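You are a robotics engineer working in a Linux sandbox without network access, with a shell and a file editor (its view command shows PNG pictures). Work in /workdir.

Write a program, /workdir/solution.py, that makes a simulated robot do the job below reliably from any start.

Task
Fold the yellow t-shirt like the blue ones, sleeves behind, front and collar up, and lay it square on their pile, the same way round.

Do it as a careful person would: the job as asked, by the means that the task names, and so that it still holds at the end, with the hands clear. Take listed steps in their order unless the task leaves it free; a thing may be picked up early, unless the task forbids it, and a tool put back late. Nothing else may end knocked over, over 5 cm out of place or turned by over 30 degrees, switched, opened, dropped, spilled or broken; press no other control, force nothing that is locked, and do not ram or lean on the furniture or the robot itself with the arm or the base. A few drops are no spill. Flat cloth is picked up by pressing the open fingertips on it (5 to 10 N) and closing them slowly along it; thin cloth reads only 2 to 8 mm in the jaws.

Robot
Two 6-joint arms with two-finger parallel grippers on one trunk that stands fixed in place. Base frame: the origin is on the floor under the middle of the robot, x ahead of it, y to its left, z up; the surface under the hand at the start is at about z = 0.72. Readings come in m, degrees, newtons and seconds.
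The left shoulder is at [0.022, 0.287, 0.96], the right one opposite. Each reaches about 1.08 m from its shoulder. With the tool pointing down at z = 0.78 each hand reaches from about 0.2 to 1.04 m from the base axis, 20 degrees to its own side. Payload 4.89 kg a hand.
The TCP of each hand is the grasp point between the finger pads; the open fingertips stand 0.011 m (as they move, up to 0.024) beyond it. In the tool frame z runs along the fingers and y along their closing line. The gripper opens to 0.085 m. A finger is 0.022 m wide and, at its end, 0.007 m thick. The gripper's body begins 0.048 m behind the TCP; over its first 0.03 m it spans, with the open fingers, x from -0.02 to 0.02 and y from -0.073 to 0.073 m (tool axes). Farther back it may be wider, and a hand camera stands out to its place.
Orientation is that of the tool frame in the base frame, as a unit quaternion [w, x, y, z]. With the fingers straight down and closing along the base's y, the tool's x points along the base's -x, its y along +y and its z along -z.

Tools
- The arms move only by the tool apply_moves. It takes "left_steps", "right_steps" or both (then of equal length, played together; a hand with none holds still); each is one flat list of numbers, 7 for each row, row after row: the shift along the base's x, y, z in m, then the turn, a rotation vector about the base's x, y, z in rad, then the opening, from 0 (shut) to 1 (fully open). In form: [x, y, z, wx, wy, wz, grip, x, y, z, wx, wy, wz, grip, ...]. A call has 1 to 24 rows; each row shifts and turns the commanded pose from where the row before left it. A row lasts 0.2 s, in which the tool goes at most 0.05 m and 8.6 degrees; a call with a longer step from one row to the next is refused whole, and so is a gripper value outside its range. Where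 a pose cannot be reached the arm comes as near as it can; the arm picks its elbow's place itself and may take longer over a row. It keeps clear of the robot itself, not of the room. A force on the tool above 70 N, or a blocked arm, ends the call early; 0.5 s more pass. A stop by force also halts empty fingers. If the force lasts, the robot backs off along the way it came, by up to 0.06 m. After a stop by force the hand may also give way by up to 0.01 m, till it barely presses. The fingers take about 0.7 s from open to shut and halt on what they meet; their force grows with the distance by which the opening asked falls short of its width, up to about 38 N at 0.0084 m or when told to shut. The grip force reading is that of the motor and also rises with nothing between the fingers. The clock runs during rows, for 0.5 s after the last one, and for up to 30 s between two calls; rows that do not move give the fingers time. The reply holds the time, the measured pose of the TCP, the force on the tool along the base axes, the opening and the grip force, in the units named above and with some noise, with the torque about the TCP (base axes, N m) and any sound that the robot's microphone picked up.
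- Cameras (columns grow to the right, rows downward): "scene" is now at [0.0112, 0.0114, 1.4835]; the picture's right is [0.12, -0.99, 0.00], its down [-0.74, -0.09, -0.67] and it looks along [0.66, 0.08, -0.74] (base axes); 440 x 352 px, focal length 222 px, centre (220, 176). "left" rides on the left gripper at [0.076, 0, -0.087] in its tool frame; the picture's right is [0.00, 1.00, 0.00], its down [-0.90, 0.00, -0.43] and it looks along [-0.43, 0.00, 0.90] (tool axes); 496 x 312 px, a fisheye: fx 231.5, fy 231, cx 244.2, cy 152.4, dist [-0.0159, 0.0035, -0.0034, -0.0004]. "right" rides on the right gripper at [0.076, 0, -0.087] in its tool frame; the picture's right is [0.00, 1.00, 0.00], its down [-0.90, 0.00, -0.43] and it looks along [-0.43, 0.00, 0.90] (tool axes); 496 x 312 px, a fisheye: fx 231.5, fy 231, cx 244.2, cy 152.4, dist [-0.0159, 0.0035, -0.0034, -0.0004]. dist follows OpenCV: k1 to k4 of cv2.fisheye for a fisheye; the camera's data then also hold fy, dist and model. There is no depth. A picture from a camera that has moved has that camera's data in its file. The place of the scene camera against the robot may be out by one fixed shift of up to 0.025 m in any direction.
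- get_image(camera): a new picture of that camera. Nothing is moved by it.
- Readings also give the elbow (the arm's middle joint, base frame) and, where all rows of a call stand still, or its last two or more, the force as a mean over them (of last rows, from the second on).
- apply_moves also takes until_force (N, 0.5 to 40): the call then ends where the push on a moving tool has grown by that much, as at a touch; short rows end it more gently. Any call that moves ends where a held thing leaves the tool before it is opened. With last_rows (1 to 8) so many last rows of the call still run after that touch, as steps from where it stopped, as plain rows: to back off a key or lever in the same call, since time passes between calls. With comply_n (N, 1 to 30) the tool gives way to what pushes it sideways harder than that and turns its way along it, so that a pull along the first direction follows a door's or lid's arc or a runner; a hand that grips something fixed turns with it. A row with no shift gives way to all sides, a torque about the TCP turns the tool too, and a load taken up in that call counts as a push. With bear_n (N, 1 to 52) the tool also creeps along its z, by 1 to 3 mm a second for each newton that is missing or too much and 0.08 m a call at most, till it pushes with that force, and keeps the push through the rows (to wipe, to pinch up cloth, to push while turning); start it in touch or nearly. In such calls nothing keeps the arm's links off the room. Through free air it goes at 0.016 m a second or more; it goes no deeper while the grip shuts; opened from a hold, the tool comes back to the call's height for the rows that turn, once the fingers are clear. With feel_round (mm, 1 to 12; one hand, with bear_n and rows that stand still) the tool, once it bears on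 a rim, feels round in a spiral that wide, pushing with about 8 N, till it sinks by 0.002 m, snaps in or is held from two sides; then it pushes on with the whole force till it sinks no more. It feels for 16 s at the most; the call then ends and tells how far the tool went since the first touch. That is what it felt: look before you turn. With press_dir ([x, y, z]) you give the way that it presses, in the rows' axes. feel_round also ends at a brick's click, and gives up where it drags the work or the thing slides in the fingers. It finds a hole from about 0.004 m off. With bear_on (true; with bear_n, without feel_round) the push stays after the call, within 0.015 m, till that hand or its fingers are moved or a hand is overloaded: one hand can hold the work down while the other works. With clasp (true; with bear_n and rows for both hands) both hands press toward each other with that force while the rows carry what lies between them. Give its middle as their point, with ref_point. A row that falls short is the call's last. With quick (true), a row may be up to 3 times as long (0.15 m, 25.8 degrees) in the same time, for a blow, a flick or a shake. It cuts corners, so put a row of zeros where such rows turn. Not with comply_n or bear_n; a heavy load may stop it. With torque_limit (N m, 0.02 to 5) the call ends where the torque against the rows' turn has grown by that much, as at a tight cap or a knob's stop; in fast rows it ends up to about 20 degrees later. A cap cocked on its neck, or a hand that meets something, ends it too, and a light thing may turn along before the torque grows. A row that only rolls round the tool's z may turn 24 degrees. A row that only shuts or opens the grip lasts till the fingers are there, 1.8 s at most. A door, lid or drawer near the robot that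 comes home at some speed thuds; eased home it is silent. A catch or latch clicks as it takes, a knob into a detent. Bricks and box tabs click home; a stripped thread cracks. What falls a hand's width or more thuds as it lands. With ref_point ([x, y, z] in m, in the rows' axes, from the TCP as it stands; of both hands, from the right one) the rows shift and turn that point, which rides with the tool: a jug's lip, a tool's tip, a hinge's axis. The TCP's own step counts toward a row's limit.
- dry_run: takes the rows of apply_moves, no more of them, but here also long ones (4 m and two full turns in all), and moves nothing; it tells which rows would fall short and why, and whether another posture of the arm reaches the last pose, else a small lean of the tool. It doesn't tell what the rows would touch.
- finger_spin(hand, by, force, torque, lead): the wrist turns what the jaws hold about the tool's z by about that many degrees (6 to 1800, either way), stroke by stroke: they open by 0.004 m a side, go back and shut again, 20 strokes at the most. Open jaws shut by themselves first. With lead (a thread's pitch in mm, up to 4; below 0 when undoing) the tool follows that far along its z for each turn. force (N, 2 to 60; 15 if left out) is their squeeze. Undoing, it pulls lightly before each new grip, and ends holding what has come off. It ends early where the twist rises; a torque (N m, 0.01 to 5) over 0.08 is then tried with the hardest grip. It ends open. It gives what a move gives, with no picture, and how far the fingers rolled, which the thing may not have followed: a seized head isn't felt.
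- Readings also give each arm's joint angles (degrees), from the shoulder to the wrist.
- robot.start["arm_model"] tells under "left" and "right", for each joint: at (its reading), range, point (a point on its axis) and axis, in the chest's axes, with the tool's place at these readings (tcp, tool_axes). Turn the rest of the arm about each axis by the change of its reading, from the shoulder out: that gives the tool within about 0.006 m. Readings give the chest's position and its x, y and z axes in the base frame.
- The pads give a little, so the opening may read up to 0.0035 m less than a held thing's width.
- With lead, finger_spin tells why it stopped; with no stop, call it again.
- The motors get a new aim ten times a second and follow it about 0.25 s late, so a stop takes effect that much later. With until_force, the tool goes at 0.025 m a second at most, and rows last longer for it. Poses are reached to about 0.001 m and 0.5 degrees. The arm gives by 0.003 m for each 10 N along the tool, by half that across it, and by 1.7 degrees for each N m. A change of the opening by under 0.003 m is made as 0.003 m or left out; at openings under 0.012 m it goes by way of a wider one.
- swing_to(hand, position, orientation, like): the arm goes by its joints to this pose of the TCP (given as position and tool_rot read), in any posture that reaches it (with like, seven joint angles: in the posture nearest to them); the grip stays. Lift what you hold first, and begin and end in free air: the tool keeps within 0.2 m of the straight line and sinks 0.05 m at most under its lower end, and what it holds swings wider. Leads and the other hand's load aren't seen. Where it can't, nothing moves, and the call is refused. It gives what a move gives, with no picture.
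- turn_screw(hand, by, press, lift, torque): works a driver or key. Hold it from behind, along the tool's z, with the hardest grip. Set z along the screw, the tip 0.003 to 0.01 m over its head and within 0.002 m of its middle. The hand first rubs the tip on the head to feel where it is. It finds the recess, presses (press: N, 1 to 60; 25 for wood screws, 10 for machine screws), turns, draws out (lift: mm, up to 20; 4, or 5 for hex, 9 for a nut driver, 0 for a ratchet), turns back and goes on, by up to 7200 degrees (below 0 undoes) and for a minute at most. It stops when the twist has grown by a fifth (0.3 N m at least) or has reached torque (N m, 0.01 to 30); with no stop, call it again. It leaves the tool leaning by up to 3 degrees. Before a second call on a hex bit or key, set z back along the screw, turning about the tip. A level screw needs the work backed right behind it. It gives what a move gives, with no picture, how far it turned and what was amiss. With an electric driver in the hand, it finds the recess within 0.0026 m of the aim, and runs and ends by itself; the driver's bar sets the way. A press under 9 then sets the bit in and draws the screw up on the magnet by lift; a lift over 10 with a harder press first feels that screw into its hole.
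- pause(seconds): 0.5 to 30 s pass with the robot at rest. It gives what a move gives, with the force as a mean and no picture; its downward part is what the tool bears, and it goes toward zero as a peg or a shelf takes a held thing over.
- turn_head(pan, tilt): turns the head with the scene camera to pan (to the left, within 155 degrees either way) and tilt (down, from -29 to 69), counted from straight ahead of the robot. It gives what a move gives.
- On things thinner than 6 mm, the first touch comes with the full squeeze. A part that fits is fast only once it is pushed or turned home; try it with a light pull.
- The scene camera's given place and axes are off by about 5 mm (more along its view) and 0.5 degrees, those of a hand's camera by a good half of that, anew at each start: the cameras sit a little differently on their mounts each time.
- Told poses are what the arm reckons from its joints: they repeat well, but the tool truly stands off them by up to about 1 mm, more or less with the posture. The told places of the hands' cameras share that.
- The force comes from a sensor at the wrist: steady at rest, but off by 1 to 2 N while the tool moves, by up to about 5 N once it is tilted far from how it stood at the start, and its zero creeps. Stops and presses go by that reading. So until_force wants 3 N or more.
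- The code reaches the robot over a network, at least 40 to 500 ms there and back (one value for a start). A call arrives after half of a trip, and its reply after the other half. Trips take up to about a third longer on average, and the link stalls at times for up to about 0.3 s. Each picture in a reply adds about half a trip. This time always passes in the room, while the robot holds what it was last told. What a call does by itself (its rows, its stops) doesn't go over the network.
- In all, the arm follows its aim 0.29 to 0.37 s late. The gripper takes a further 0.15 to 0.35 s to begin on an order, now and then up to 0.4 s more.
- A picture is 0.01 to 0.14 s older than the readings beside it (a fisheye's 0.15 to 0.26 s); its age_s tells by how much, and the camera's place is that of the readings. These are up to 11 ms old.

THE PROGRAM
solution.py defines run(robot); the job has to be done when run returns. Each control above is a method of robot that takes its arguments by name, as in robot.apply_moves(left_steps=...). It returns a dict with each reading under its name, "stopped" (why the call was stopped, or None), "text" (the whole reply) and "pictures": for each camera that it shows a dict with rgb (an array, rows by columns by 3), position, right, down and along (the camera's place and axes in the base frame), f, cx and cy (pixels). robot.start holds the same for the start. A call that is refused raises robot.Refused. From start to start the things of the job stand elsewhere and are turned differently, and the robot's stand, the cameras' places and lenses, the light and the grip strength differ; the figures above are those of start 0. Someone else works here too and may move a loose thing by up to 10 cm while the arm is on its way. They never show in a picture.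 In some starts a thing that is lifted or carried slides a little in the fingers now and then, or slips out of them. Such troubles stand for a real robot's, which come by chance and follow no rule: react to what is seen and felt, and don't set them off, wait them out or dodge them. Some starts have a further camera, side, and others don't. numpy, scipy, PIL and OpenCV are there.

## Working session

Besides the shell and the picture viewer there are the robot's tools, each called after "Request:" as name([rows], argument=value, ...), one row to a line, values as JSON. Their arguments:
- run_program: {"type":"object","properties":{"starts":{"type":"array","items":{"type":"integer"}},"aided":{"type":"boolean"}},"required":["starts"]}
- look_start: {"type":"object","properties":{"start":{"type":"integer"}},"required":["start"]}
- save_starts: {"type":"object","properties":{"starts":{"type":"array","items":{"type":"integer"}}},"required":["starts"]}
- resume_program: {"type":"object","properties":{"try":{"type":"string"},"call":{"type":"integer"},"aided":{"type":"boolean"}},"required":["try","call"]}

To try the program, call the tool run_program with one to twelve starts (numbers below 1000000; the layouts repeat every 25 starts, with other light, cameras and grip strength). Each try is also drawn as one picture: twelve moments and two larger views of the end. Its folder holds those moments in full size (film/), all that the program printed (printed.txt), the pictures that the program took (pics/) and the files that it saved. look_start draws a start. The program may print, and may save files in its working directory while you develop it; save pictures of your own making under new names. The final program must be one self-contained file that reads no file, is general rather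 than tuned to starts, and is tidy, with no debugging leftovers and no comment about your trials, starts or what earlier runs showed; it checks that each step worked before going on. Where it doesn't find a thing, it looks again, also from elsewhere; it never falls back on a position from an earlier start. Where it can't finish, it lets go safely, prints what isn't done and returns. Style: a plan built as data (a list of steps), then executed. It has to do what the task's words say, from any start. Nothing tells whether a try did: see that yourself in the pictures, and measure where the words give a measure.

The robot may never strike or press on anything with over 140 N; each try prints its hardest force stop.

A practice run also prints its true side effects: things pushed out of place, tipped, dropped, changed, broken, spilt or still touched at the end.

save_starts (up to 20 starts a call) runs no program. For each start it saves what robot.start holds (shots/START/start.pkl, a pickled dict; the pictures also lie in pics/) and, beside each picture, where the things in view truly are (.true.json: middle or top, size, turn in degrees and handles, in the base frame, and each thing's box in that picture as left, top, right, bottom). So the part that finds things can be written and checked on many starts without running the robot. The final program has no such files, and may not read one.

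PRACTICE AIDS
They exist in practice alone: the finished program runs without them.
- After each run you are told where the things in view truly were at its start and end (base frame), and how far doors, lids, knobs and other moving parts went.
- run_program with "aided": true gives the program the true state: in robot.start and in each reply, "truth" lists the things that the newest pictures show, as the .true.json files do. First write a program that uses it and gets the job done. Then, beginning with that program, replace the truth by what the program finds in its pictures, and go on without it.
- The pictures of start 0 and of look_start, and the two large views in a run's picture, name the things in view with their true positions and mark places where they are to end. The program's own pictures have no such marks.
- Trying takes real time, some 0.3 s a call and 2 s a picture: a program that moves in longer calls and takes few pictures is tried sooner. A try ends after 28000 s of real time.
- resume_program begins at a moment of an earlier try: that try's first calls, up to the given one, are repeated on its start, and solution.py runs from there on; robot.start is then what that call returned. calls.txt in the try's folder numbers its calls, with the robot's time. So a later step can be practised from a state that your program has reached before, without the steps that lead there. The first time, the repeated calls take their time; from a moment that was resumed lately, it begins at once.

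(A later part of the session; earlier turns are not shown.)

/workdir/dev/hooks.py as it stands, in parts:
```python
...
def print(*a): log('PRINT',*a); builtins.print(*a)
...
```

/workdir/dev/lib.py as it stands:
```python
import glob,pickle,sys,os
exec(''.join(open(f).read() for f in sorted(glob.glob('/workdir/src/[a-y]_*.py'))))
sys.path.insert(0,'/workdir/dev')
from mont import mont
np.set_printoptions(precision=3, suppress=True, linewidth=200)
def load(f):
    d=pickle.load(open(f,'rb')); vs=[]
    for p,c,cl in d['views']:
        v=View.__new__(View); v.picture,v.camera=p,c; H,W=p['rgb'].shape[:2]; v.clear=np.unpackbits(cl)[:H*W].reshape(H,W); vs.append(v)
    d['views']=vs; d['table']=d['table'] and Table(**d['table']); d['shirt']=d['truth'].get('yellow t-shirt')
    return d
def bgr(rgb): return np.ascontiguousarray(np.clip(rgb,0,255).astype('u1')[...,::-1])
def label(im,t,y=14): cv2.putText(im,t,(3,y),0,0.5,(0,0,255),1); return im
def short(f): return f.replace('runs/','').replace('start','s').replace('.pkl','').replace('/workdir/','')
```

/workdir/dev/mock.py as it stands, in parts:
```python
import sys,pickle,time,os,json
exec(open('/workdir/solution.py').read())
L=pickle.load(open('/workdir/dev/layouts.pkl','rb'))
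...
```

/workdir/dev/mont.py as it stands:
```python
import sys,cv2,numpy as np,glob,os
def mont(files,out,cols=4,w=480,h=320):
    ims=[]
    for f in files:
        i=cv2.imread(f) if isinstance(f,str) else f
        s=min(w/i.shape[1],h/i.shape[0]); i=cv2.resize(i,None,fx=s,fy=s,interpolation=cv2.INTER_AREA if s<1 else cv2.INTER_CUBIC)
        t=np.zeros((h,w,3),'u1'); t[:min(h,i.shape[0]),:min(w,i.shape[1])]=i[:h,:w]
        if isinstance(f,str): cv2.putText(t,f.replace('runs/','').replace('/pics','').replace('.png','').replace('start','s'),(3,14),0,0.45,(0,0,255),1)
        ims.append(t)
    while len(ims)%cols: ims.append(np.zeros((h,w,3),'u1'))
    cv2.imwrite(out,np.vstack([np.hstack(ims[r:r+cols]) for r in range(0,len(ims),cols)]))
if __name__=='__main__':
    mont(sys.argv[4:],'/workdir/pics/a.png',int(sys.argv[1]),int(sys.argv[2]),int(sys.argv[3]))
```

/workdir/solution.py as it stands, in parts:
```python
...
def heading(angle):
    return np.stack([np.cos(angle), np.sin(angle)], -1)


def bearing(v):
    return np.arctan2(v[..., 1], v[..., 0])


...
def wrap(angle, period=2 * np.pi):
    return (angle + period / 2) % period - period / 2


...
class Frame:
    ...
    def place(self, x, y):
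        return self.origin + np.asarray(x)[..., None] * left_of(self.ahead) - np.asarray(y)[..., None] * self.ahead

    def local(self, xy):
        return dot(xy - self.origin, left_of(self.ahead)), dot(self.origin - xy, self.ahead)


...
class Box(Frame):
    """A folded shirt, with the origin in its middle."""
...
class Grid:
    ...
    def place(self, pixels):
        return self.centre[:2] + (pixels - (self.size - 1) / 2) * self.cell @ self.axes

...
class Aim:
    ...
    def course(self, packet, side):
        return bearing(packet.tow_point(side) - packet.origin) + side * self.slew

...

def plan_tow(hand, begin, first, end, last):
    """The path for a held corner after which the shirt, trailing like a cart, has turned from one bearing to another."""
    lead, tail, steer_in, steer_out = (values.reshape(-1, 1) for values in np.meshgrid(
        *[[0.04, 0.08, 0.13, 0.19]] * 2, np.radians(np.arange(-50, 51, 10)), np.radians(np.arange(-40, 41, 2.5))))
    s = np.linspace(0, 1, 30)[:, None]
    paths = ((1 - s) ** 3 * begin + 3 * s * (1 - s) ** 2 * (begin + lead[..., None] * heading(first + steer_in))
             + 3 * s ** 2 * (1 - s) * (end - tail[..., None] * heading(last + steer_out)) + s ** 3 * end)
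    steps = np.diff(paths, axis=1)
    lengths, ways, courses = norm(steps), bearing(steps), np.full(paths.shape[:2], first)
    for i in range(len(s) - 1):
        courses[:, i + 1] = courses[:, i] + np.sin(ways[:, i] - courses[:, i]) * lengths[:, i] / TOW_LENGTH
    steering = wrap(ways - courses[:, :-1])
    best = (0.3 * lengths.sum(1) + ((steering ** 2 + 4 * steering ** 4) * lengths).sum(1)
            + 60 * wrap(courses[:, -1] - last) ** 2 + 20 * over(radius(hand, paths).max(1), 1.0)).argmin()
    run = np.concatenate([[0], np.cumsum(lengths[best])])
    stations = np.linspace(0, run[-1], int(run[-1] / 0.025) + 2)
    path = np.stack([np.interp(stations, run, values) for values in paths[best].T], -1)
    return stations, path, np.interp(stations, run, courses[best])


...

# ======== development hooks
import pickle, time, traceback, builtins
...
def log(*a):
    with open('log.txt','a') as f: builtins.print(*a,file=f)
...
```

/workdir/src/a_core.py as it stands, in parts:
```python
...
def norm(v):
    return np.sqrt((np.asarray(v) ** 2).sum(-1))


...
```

View /workdir/pics/a.png

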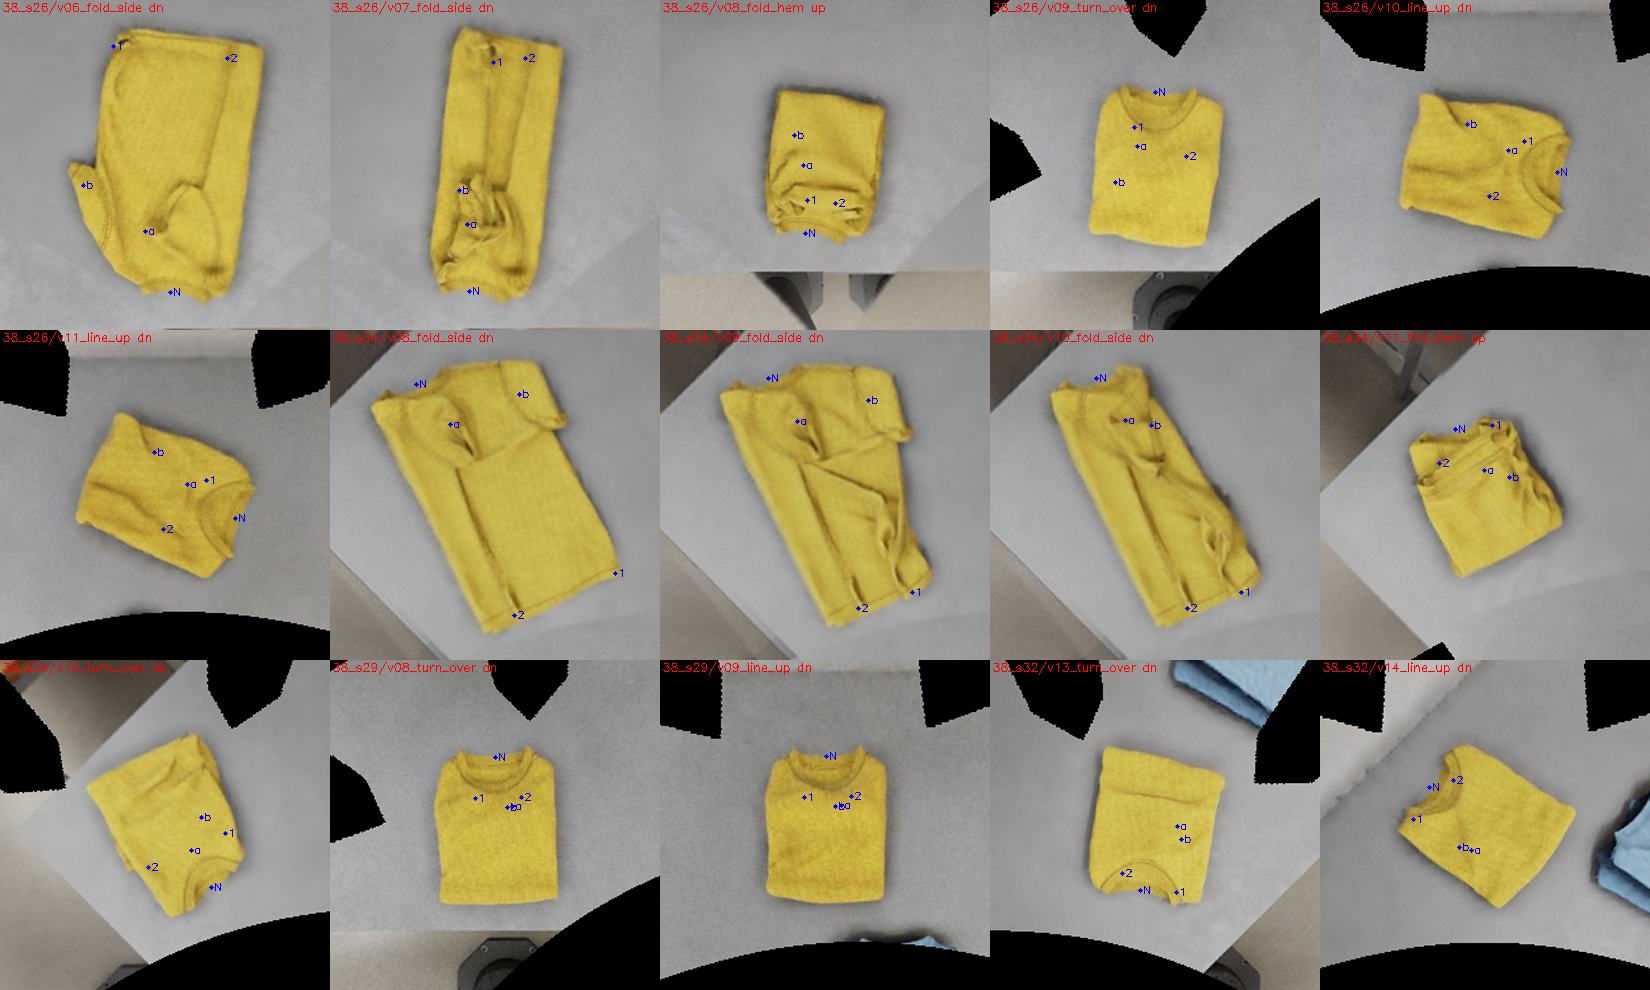

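```bash
cd /workdir; python - <<'E'
exec(open('/workdir/dev/lib.py').read())
for dd in sorted(glob.glob('runs/02[2478]_*')+glob.glob('runs/03[18]_*')):
    last=None
    for f in sorted(glob.glob(dd+'/pile*.pkl'))[:1]+sorted(glob.glob(dd+'/v*.pkl')):
        d=pickle.load(open(f,'rb')); p=[(np.array(t['centre'][:2]),t['yaw']) for k,t in sorted(d['truth'].items()) if k.startswith('pile')]
        if p:
            if last is not None and norm(p[-1][0]-last[0])>0.004: print(f[5:],d.get('n'),last,'->',p[-1])
            last=p[-1]
E
grep -E "^>|SAVE|PILE" runs/038_start32/log.txt | sed -E 's/rake=[^)]*//g; s/\{.top_z.*//' | cut -c1-210 | head -40; grep -E "plan_appr|AIM|PACKET|plan_retr|^> .*(draw|line)|/tow r" runs/038_start36/log.txt | cut -c1-200
```

```text
024_start10/v10_fold_hem.pkl 86 (array([0.878, 0.107]), -49.0) -> (array([0.885, 0.104]), -51.0)
027_start7/v12_lay_by_far_tips.pkl 102 (array([0.901, 0.136]), -31.0) -> (array([0.905, 0.136]), -30.0)
028_start11/v10_recover.pkl 93 (array([ 0.875, -0.227]), -66.0) -> (array([ 0.874, -0.208]), -67.0)
028_start18/v11_check_stack.pkl 95 (array([ 0.717, -0.538]), -75.0) -> (array([ 0.713, -0.542]), -74.0)
031_start7/v05_lay_by_end.pkl 51 (array([0.9  , 0.139]), -30.0) -> (array([0.904, 0.137]), -29.0)
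038_start26/v15_draw_off_pile.pkl 110 (array([ 0.639, -0.362]), -115.0) -> (array([ 0.637, -0.347]), -110.0)
038_start29/v10_check_stack.pkl 86 (array([ 0.691, -0.478]), -88.0) -> (array([ 0.671, -0.485]), -90.0)
038_start32/v07_lay_by_end.pkl 66 (array([0.9  , 0.139]), -30.0) -> (array([0.922, 0.112]), -39.0)
038_start36/v24_draw_off_pile.pkl 156 (array([ 0.876, -0.222]), -64.0) -> (array([ 0.88 , -0.214]), -61.0)
> [0 0s] survey 
PILE B([0.895 0.139],58.8,0.193x0.228,h0.033) [('pile0.75', [0.9, 0.139, 0.751], 60.0), ('pile0.73', [0.892, 0.144, 0.73], 57.0)]
> [7 9s] spread_out 
> [7 9s] lay_by_far_tips 0 
> [7 9s] trail [0.505 0.346] 0.420 
> [7 9s] pinch {left:Grip(edge=[0.584 0.242] inward=[-0.417  0.909] bite=0.035 )} 
> [10 17s] hoist Lay(end=[0.612 0.163] way=[ 0.407 -0.914] run=0.470 hang=0.420 offsets={left:0.000} splay=0.000 cost=0.007) 
SAVE 1 lay_by_far_tips call 15 
> [15 30s] trail [0.612 0.163] 0.470 
> [15 30s] pinch {left:Grip(edge=[0.45 0.48] inward=[ 0.387 -0.922] bite=0.035 )} 
> [18 37s] hoist Lay(end=[0.438 0.613] way=[-0.407  0.914] run=0.526 hang=0.470 offsets={left:0.000} splay=0.000 cost=0.062) 
SAVE 2 lay_by_far_tips call 22 
> [22 49s] pinch {right:Grip(edge=[0.569 0.197] inward=[-0.09   0.996] bite=0.035 )} 
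> [25 56s] hoist Lay(end=[0.762 0.363] way=[ 0.995 -0.105] run=0.347 hang=0.310 offsets={left:0.196 right:-0.196} splay=0. cost=0.734) 
SAVE 3 lay_by_far_tips call 31 
> [31 70s] lay_by_far_tips 1 
> [31 70s] trail [0.865 0.501] 0.420 
> [31 70s] pinch {left:Grip(edge=[0.728 0.128] inward=[0.188 0.982] bite=0.035 )} 
> [34 78s] hoist Lay(end=[0.887 0.488] way=[0.866 0.5  ] run=0.470 hang=0.420 offsets={left:0.000} splay=0.000 cost=0.009) 
SAVE 4 lay_by_far_tips call 39 
> [39 92s] trail [0.887 0.488] 0.470 
> [39 92s] pinch {left:Grip(edge=[0.497 0.277] inward=[0.87  0.494] bite=0.035 )} 
> [42 100s] hoist Lay(end=[0.487 0.638] way=[-0.309  0.951] run=0.526 hang=0.470 offsets={left:0.000} splay=0.000 cost=0.083) 
SAVE 5 lay_by_far_tips call 47 
> [47 114s] pinch {right:Grip(edge=[0.666 0.213] inward=[-0.6  0.8] bite=0.035 )} 
> [50 120s] hoist Lay(end=[0.738 0.413] way=[1. 0.] run=0.347 hang=0.310 offsets={left:0.208 right:-0.208} splay=0. cost=0.682) 
SAVE 6 lay_by_far_tips call 56 
> [56 134s] lay_by_end {left:Grip(edge=[0.445 0.546] inward=[1. 0.] bite=0.030 ) right:Grip(edge=[0.441 0.287] inward=[1. 0.] bite=0.030 )} False {shake:True}
> [56 134s] pinch {left:Grip(edge=[0.445 0.546] inward=[1. 0.] bite=0.030 ) right:Grip(edge=[0.441 0.287] inward=[1. 0.] bite=0.030 )} 
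> [60 143s] hoist Lay(end=[0.838 0.163] way=[ 0.866 -0.5  ] run=0.448 hang=0.400 offsets={left:0.132 right:-0.132} splay=0. cost=6.127) 
SAVE 7 lay_by_end call 66 
> [66 159s] lay_by_end {left:Grip(edge=[0.585 0.446] inward=[ 0.866 -0.5  ] bite=0.030 ) right:Grip(edge=[0.46 0.23] inward=[ 0.866 -0.5  ] bite=0.030 )} True {shake:False}
> [66 159s] pinch {left:Grip(edge=[0.585 0.446] inward=[ 0.866 -0.5  ] bite=0.030 ) right:Grip(edge=[0.46 0.23] inward=[ 0.866 -0.5  ] bite=0.030 )} 
> [70 168s] hoist Lay(end=[0.787 0.312] way=[ 0.978 -0.208] run=0.359 hang=0.359 offsets={left:0.127 right:-0.127} splay=0. cost=5.079) 
SAVE 8 lay_by_end call 75 
> [75 181s] fold_side 1 True 
> [75 181s] pinch {left:Grip(edge=[0.521 0.526] inward=[-0.196 -0.981] bite=0.020 )} 
> [78 190s] fold_over {left:Throw(target=[0.498 0.408] height=0.012 wipe=0.015)} 0.220 
SAVE 9 fold_side call 82 
> [82 197s] pinch {left:Grip(edge=[0.766 0.501] inward=[-0.196 -0.981] bite=0.026 )} 
  PACKET B([0.693 0.238],159.6,0.162x0.217,h0.000)
  PACKET B([0.71 0.09],-22.3,0.180x0.215,h0.000)
> [79 168s] line_up 
< plan_approach [B([ 1.093 -0.36 ],22.3,0.180x0.215,h0.000) 1.485]
< plan_approach [B([0.927 0.031],27.3,0.180x0.215,h0.000) 1.194]
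  PACKET B([0.926 0.028],27.9,0.180x0.215,h0.000)
> [86 181s] draw_onto_pile 
  90 191.9 draw_onto_pile/tow r[ 0.807 -0.294  0.801] F[0.9 0.5 0.7] o7.7 
  PACKET B([ 0.872 -0.225],31.5,0.183x0.221,h0.000)
AIM Aim(aside=np.float64(-0.0023925740997979283), along=np.float64(0.019485991070966054), slew=np.float64(0.17253914699562767))
> [95 198s] draw_off_pile 
  PACKET B([ 0.872 -0.225],32.0,0.183x0.220,h0.000)
< plan_retreat [-1 B([ 0.692 -0.502],32.0,0.183x0.220,h0.000)]
  101 210.6 recover/draw_off_pile/tow r[ 0.646 -0.571  0.758] F[0.4 0.9 0.9] o7.0 
  PACKET B([ 0.704 -0.495],24.9,0.188x0.221,h0.000)
> [105 216s] line_up 
< plan_approach [B([ 1.089 -0.362],22.5,0.188x0.221,h0.000) 1.751]
< plan_approach [B([0.952 0.045],27.5,0.188x0.221,h0.000) 1.465]
  PACKET B([ 1.085 -0.365],19.3,0.195x0.222,h0.000)
> [112 228s] draw_onto_pile 
  116 238.7 draw_onto_pile/tow r[ 0.766 -0.227  0.8  ] F[0.3 0.5 0.6] o6.7 
  PACKET B([ 0.865 -0.247],12.4,0.186x0.217,h0.000)
AIM Aim(aside=np.float64(0.0004797081719268327), along=np.float64(0.01707318784281759), slew=np.float64(0.2961487657770022))
> [121 245s] draw_off_pile 
  PACKET B([ 0.866 -0.247],12.7,0.186x0.216,h0.000)
< plan_retreat [-1 B([ 0.679 -0.511],37.7,0.186x0.216,h0.000)]
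  127 259.7 recover/draw_off_pile/tow r[ 0.641 -0.586  0.757] F[0.7 0.5 1.7] o6.4 
  PACKET B([ 0.701 -0.506],24.7,0.195x0.218,h0.000)
> [131 265s] line_up 
< plan_approach [B([ 1.093 -0.354],25.4,0.195x0.218,h0.000) 2.071]
< plan_approach [B([0.94  0.049],25.4,0.195x0.218,h0.000) 1.722]
  PACKET B([ 1.085 -0.365],17.2,0.200x0.212,h0.000)
> [138 277s] draw_onto_pile 
  142 289.0 draw_onto_pile/tow r[ 0.773 -0.222  0.802] F[0.3 0.6 1.1] o7.0 
  PACKET B([ 0.865 -0.246],7.9,0.189x0.216,h0.000)
AIM Aim(aside=np.float64(-0.0014247259752186386), along=np.float64(0.02037310450182627), slew=np.float64(0.43614876577700223))
> [147 296s] draw_off_pile 
  PACKET B([ 0.866 -0.246],7.8,0.189x0.215,h0.000)
< plan_retreat [-1 B([ 0.693 -0.511],42.8,0.189x0.215,h0.000)]
  154 311.2 recover/draw_off_pile/tow r[ 0.665 -0.582  0.757] F[1.  0.8 2.1] o6.1 
  PACKET B([ 0.722 -0.501],29.0,0.200x0.223,h0.000)
> [158 316s] line_up 
```

```bash
cd /workdir; cat > dev/t_cart.py <<'E'
import sys,glob,re,pickle
import numpy as np
def env(run):
    s=open(run+'/solution.py').read(); g={}; exec(s[:s.index('# ======== development hooks')],g); return g
rows=[]
for run in sorted(glob.glob('/workdir/runs/028_*')+glob.glob('/workdir/runs/038_*')+glob.glob('/workdir/runs/024_*')[:0]+[a for r in sys.argv[1:] for a in glob.glob(f'/workdir/runs/{r}_*')]):
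    g=env(run); Box,heading,bearing,wrap=g['Box'],g['heading'],g['bearing'],g['wrap']; aim=g['Aim'](); state=None
    def box(l):
        m=re.search(r'B\(\[([^]]*)\],(\S+?),(\S+?)x(\S+?),h(\S+?)\)',l); return Box(np.array(m[1].split(),float),heading(np.radians(float(m[2]))),float(m[3]),float(m[4]),float(m[5]))
    for l in open(run+'/log.txt'):
        if l.startswith('PILE B'): pile=box(l)
        elif l.startswith('AIM'): aim=g['Aim'](*map(float,re.findall(r'float64\(([^)]*)\)',l)))
        elif re.match(r'> .*draw_onto_pile',l): state='go'; start=packet
        elif state=='go' and 'tow/pinch/squeeze ' in l and 'stopped' not in l:
            m=re.search(r' ([lr])\[([^]]*)\]',l); hand={'l':'left','r':'right'}[m[1]]; held=np.array(m[2].split(),float)[:2]
        elif 'PACKET' in l:
            packet=box(l)
            if state=='go':
                state=None
                if abs(start.width-.19)>.03: continue
                side=np.sign(start.local(held)[0]); goal=g['Frame'](pile.place(side*aim.aside,aim.along),pile.ahead)
                first=aim.course(start,side); turn=wrap(bearing(goal.ahead)-bearing(start.ahead))
                st,path,co=g['plan_tow'](hand,held,first,goal.place(*start.local(held)),first+turn)
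                loc=np.array(pile.local(path)).T*[side,1]
                # in pile coordinates: angle from the +y axis towards +x*side
                ang=lambda b:-side*wrap(bearing(b.ahead)-bearing(pile.ahead))
                tp=np.array(start.local(held))*[side,1]
                rows.append(dict(run=run.split('/')[-1],loc=loc,a0=ang(start),a1=ang(packet),tp=tp,plan=-side*wrap(co[-1]-first-turn),off=np.array(pile.local(packet.origin))*[side,1],slew=aim.slew))
                r=rows[-1]; d=np.diff(loc,axis=0)
                print(r['run'],int(side),'from',np.round(loc[0]*1e3),'held',np.round(tp*1e3),'a0 %.1f plan %.1f got %.1f'%tuple(np.degrees([r['a0'],r['plan'],r['a1']])),'off',np.round(r['off']*1e3),'dirs',np.round(np.degrees(np.arctan2(d[:,0],d[:,1])))[::2].astype(int))
pickle.dump(rows,open('/workdir/dev/tows.pkl','wb'))
E
python dev/t_cart.py
```

```text
028_start13 -1 from [-104. -202.] held [57. 74.] a0 -1.7 plan 0.1 got -0.5 off [-3. -4.] dirs [31 34 33 31 30 29 27]
028_start14 -1 from [-101. -197.] held [61. 76.] a0 0.3 plan -0.0 got -2.6 off [ 1. -8.] dirs [32 32 32 32 31 30 29]
028_start18 -1 from [-103. -198.] held [58. 75.] a0 -1.8 plan 0.1 got 2.3 off [-7.  3.] dirs [31 34 33 32 30 29 28]
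028_start21 -1 from [-175. -142.] held [51. 66.] a0 6.2 plan 0.6 got -7.7 off [17. -1.] dirs [71 75 72 62 46 28 11  1]
028_start21 -1 from [-169. -138.] held [56. 69.] a0 4.1 plan 0.4 got -2.8 off [ 1. -5.] dirs [65 70 62 50 37 25 16]
028_start22 -1 from [-170. -129.] held [60. 70.] a0 3.1 plan 1.0 got -0.1 off [ 8. -0.] dirs [70 77 73 62 43 22  7]
028_start7 -1 from [ -84. -212.] held [64. 84.] a0 10.1 plan 0.0 got 0.7 off [-11.   3.] dirs [28 25 25 25 26 27 31]
038_start27 -1 from [ -77. -199.] held [35. 81.] a0 -0.1 plan -0.0 got 3.2 off [-1.  2.] dirs [27 25 23 22 21 19 15]
038_start28 -1 from [-158. -159.] held [36. 77.] a0 5.8 plan 0.8 got -5.8 off [11. -9.] dirs [ 61  67  64  55  40  20   1 -11]
038_start28 1 from [-171.  -57.] held [41. 73.] a0 10.0 plan 3.7 got 0.5 off [ -0. -10.] dirs [91 92 92 86 47  3 -7]
038_start29 -1 from [ -69. -200.] held [37. 86.] a0 -0.9 plan 0.1 got 2.0 off [-1.  4.] dirs [20 21 21 21 21 20 18]
038_start30 -1 from [ -78. -195.] held [36. 83.] a0 1.6 plan 0.0 got 1.1 off [-0.  1.] dirs [29 25 24 23 21 19 15]
038_start31 -1 from [ -48. -198.] held [45. 87.] a0 -5.0 plan -0.1 got -2.1 off [1. 5.] dirs [ 4  4 11 19 25 31 35]
038_start32 -1 from [ -96. -200.] held [38. 77.] a0 0.8 plan 0.2 got -7.0 off [ 8. -6.] dirs [33 32 30 27 23 19 14]
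038_start33 -1 from [ -84. -195.] held [35. 68.] a0 2.1 plan 0.1 got -0.4 off [0. 1.] dirs [27 27 26 25 23 21 19]
038_start35 -1 from [-111. -194.] held [43. 86.] a0 9.3 plan 0.0 got -5.3 off [ 3. -3.] dirs [45 42 36 30 24 19 14]
038_start36 -1 from [-172.  -75.] held [35. 74.] a0 5.6 plan 8.0 got 9.2 off [-1.  1.] dirs [ 78  82  84  84  72  16 -11 -17]
038_start36 1 from [-164.  -65.] held [42. 80.] a0 3.2 plan 10.4 got 10.1 off [-17.  16.] dirs [ 73  81  83  79  56   6 -16]
038_start36 1 from [-171.  -63.] held [39. 73.] a0 8.2 plan 17.4 got 17.5 off [-19.  19.] dirs [ 82  87  83  75  57  17 -16]
038_start42 -1 from [ -85. -189.] held [35. 75.] a0 11.5 plan 0.1 got 5.0 off [-2.  0.] dirs [34 31 28 25 21 18 14]
```

```bash
cd /workdir && wc -l src/*.py && cp -r src bak/src_038 && cat src/e_plans.py
```

```text
  551 src/a_core.py
  163 src/b_room.py
  150 src/c_sheet.py
  396 src/d_skills.py
  193 src/e_plans.py
  353 src/f_job.py
   22 src/z_run.py
 1828 total
# ---------------------------------------------------------------- judging the shirt

def face_up(match):
    return max(score for name, score in match.strokes.items() if "front neck" in name) > 0.3


def side_reach(sheet, shirt, side, y):
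    """How far the cloth reaches to one side of the shirt's middle line."""
    return sheet.extent(shirt.place(0, y), side * left_of(shirt.ahead))


def shoulders_free(sheet, yoke):
    """Whether both shoulder seams lie on the outline, with the sleeves joining on."""
    return yoke.score > 0.6 and sheet.area > 0.055 and all(
        yoke.strokes["shoulder", side] > 0.45 and norm(sheet.outline - yoke.place(side * SHOULDER[0], SHOULDER[1])).min() < 0.014
        for side in (1, -1))


def middle_at(sheet, shirt, ys):
    """How far the middle of the cloth lies to the left of the shirt's middle line, at these distances from the collar."""
    return np.median([side_reach(sheet, shirt, 1, y) - side_reach(sheet, shirt, -1, y) for y in ys]) / 2


def shirt_frame(neck, waist):
    ahead = unit(neck - waist)
    return Frame(neck + NECK[1] * ahead, ahead)


def flat_shirt(sheet, yoke):
    """The shirt's frame if its body lies spread out and smooth, else None; sleeves and corners may be turned in."""
    shirt = shirt_frame(yoke.place(*NECK), yoke.place(middle_at(sheet, yoke, (0.28, WAIST, 0.34)), WAIST))
    panel = shirt.place(*np.meshgrid(np.linspace(-0.1, 0.1, 40), np.linspace(0.04, 0.39, 70)))
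    reach = [side_reach(sheet, shirt, side, y) for side in (1, -1) for y in (0.11, 0.15, 0.22, 0.28, 0.34)]
    ends = np.array([sheet.extent(shirt.place(x, 0), -shirt.ahead) for x in (-0.09, -0.03, 0.03, 0.09)])
    spread = (yoke.score > 0.63 and yoke.strokes["collar"] > 0.6 and shirt.ahead @ yoke.ahead > 0.985
              and np.abs(ends - LENGTH).max() < 0.029 and sheet.creases(panel) < 0.022 and min(reach) > HALF_WIDTH - 0.024)
    return shirt if spread else None


def shoulder_grips(yoke, by_collar):
    """Grips on the shoulders' tips; or nearer the collar, clear of a corner of the hem that lies on a shoulder."""
    x, y = (0.082, 0.019) if by_collar else SHOULDER
    return pair_up([Grip(yoke.place(side * x, y), -yoke.ahead, 0.024 if by_collar else 0.03) for side in (1, -1)])


def end_grips(sheet, frame, xs, y, **style):
    """Two grips, at these x, on the cloth's end beyond `y`."""
    starts = [frame.place(x, y) for x in xs]
    return pair_up([Grip(start - sheet.extent(start, -frame.ahead) * frame.ahead, frame.ahead, **style) for start in starts])


def hem_grips(sheet, tail):
    """Grips on the hem's corners: across the hem if it faces the robot, else from the sides."""
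    if tail.ahead @ tail.place(*HEM) > 0:
        xs = [side * np.clip(side_reach(sheet, tail, side, LENGTH - 0.025) - 0.018, 0.095, HALF_WIDTH - 0.026) for side in (1, -1)]
        return end_grips(sheet, tail, xs, LENGTH - 0.06)
    return pair_up([Grip(tail.place(side * HALF_WIDTH, LENGTH - 0.025), -side * left_of(tail.ahead)) for side in (1, -1)])


def can_take(grips):
    spots = {hand: grip.edge for hand, grip in grips.items()}
    return pair_effort(spots) < 1.6 and splay_needed(spots, 0.03) < 1


def side_effort(shirt, side, hand):
    """How awkward it is to fold a side with its cuff in this hand and its hem in the other."""
    holds = {hand: CUFF, OTHER[hand]: SIDE_END}
    edges, ends = ({hand: shirt.place(side * (x + share * (0.2 - 2 * x)), y) for hand, (x, y) in holds.items()} for share in (0, 1))
    return sum(pinch_effort(hand, edges[hand], -side * left_of(shirt.ahead)) + effort(hand, ends[hand]) for hand in HANDS) + sum(
        5 * over(np.abs(wrap(bearing(spots["left"] - spots["right"]) - np.pi / 2)), 1.92) for spots in (edges, ends))


def lone_effort(shirt, side, hand):
    """How awkward it is to fold a side with one hand, which makes a less even crease than two."""
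    return 1.5 + sum(pinch_effort(hand, shirt.place(side * x, y), -side * left_of(shirt.ahead)) for x, y in (CUFF, SIDE_END))


def faults(sheet, packet, pile):
    """What keeps a folded shirt from looking like those on the pile."""
    collar = Tracer(sheet).find(FOLDED_NECKLINE, NECK, packet.ahead, slack=0.15)
    x, y = packet.local(collar.place(*NECK))
    top = packet.place(*np.meshgrid(np.linspace(-0.07, 0.07, 30), np.linspace(-0.02, 0.09, 24)))
    tests = {"its size is off": max(abs(packet.width - pile.width), abs(packet.length - pile.length - 0.002)) > 0.023,
             "something sticks out": packet.distance(sheet.outline).max() > 0.015,
             "it is not square": sheet.area < 0.885 * packet.width * packet.length,
             "its top is creased": sheet.creases(top) > 0.05,
             "its collar does not show in the middle": not face_up(collar) or abs(x) > 0.02 or y > -0.06}
    return [fault for fault, found in tests.items() if found]


def blue_showing(sheet, packet):
    """Whether much of the pile shows beside a folded shirt on it."""
    outside = packet.distance(sheet.grid.xy)
    return ((blueness(sheet.rgb) > 0.2) & (outside > 0.03) & (outside < 0.1)).sum() * sheet.grid.cell ** 2 > 0.001


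# ---------------------------------------------------------------- the way onto the pile

TOW_LENGTH = 0.16


@dataclass
class Aim:
    """A towed shirt falls short `aside` and `along`, and trails turned by `slew` from the line through its middle."""
    aside: float = 0.005
    along: float = 0.012
    slew: float = 0.06

    def course(self, packet, side):
        return bearing(packet.tow_point(side) - packet.origin) + side * self.slew

    def corrected(self, packet, pile, side):
        x, y = pile.local(packet.place(side * 0.065, 0.08))
        misses = np.array([0.065 - side * x, 0.08 - y, side * wrap(bearing(pile.ahead) - bearing(packet.ahead))])
        return Aim(*([*vars(self).values()] + 0.7 * np.clip(misses, [-0.03, -0.03, -0.2], [0.03, 0.03, 0.2])))


def plan_approach(cell, packet, hand, side, aim):
    """Where the folded shirt has to lie to be drawn onto the pile by this corner of its fold: frame and cost.

    Best is straight behind the pile; where that is out of reach it starts from further round."""
    goal = replace(packet, origin=cell.pile.origin, ahead=cell.pile.ahead)
    lead = goal.tow_point(side) - goal.origin
    swing, gap, veer = (values.ravel() for values in np.meshgrid(
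        np.radians(np.arange(-100, 101, 5)), np.arange(0.05, 0.22, 0.015), np.radians(np.arange(-60, 61, 5))))
    tip = goal.origin - lead - gap[:, None] * heading(bearing(lead) + swing)
    course = heading(bearing(lead) + veer)
    start = replace(packet, origin=tip - norm(lead) * course, ahead=heading(bearing(goal.ahead) + veer))
    lean = over(lean_needed(hand, tip), 0)
    knuckle = tip + 0.02 * course - 0.2 * over(lean, 0.1)[:, None] * outward(hand, tip)
    astray = dot(tip - goal.tow_point(side), left_of(heading(aim.course(goal, side))))
    cost = (2 * veer ** 2 + 40 * astray ** 2 + 2 * gap + pinch_effort(hand, tip, -course) + 4 * lean ** 2
            + effort(hand, tip - 0.08 * course) + 40 * over(0.03, cell.pile.distance(knuckle)))
    for x in (-0.5, 0, 0.5):
        for y in (-0.5, 0, 0.5):
            cost += 30 * over(0.0, cell.room(start.place(x * packet.width, y * packet.length)))
    best = cost.argmin()
    return replace(start, origin=start.origin[best], ahead=start.ahead[best]), cost[best]


def plan_retreat(cell, packet, hand):
    """By which corner of its fold the shirt is drawn off the pile, and to which frame."""
    options = []
    for side in (1, -1):
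        corner = packet.tow_point(side)
        for turn in np.radians(np.arange(-80, 81, 5)):
            way = heading(bearing(corner - packet.origin) + turn)
            tip = corner + 0.33 * way
            goal = replace(packet, origin=tip - norm(corner - packet.origin) * way, ahead=heading(bearing(packet.ahead) + turn))
            cost = (turn ** 2 + effort(hand, tip) + effort(hand, goal.origin) + pinch_effort(hand, corner, unit(packet.origin - corner))
                    + 30 * over(0.02, cell.table.margin(tip)) + 30 * over(0.1, cell.room(goal.origin)))
            options.append((cost, side, goal))
    return min(options, key=lambda option: option[0])[1:]


def plan_slide(cell, hand, packet, start):
    """The spot to press, the stops on its way and their cost: turn while clear of the pile, then go straight."""
    inset = np.clip(radius(hand, start.origin) - 0.9, 0, 0.06)
    pressed = start.local(start.origin - inset * outward(hand, start.origin))
    spot, end = packet.place(*pressed), start.place(*pressed)
    via = Grid(packet.origin, 0.6, 0.03).xy.reshape(-1, 2)
    cost = norm(via - packet.origin) + norm(via - start.origin) + 0.5 * over(0.3, norm(via - packet.origin)) * 0.2
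    for share in np.linspace(0.2, 1, 5):
        turning, going = packet.origin + share * (via - packet.origin), start.origin + share * (via - start.origin)
        cost += 20 * (over(0.165, cell.pile.distance(turning)) + over(0.1, cell.table.margin(turning))
                      + over(radius(hand, turning), 0.88) + over(0.38, np.minimum(radius(hand, turning), radius(hand, going))))
        for x, y in ((-1, -1), (-1, 0), (-1, 1), (0, -1), (0, 1), (1, -1), (1, 0), (1, 1)):
            rim = going + start.place(x * packet.width / 2, y * packet.length / 2) - start.origin
            cost += 20 * (over(0.015, cell.pile.distance(rim)) + over(-0.03, cell.table.margin(rim)))
    turn = wrap(bearing(start.ahead) - bearing(packet.ahead))
    return spot, [(via[cost.argmin()] + end - start.origin, turn), (end, turn)], cost.min()


def plan_tow(hand, begin, first, end, last):
    """The path for a held corner after which the shirt, trailing like a cart, has turned from one bearing to another."""
    lead, tail, steer_in, steer_out = (values.reshape(-1, 1) for values in np.meshgrid(
        *[[0.04, 0.08, 0.13, 0.19]] * 2, np.radians(np.arange(-50, 51, 10)), np.radians(np.arange(-40, 41, 2.5))))
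    s = np.linspace(0, 1, 30)[:, None]
    paths = ((1 - s) ** 3 * begin + 3 * s * (1 - s) ** 2 * (begin + lead[..., None] * heading(first + steer_in))
             + 3 * s ** 2 * (1 - s) * (end - tail[..., None] * heading(last + steer_out)) + s ** 3 * end)
    steps = np.diff(paths, axis=1)
    lengths, ways, courses = norm(steps), bearing(steps), np.full(paths.shape[:2], first)
    for i in range(len(s) - 1):
        courses[:, i + 1] = courses[:, i] + np.sin(ways[:, i] - courses[:, i]) * lengths[:, i] / TOW_LENGTH
    steering = wrap(ways - courses[:, :-1])
    best = (0.3 * lengths.sum(1) + ((steering ** 2 + 4 * steering ** 4) * lengths).sum(1)
            + 60 * wrap(courses[:, -1] - last) ** 2 + 20 * over(radius(hand, paths).max(1), 1.0)).argmin()
    run = np.concatenate([[0], np.cumsum(lengths[best])])
    stations = np.linspace(0, run[-1], int(run[-1] / 0.025) + 2)
    path = np.stack([np.interp(stations, run, values) for values in paths[best].T], -1)
    return stations, path, np.interp(stations, run, courses[best])
```

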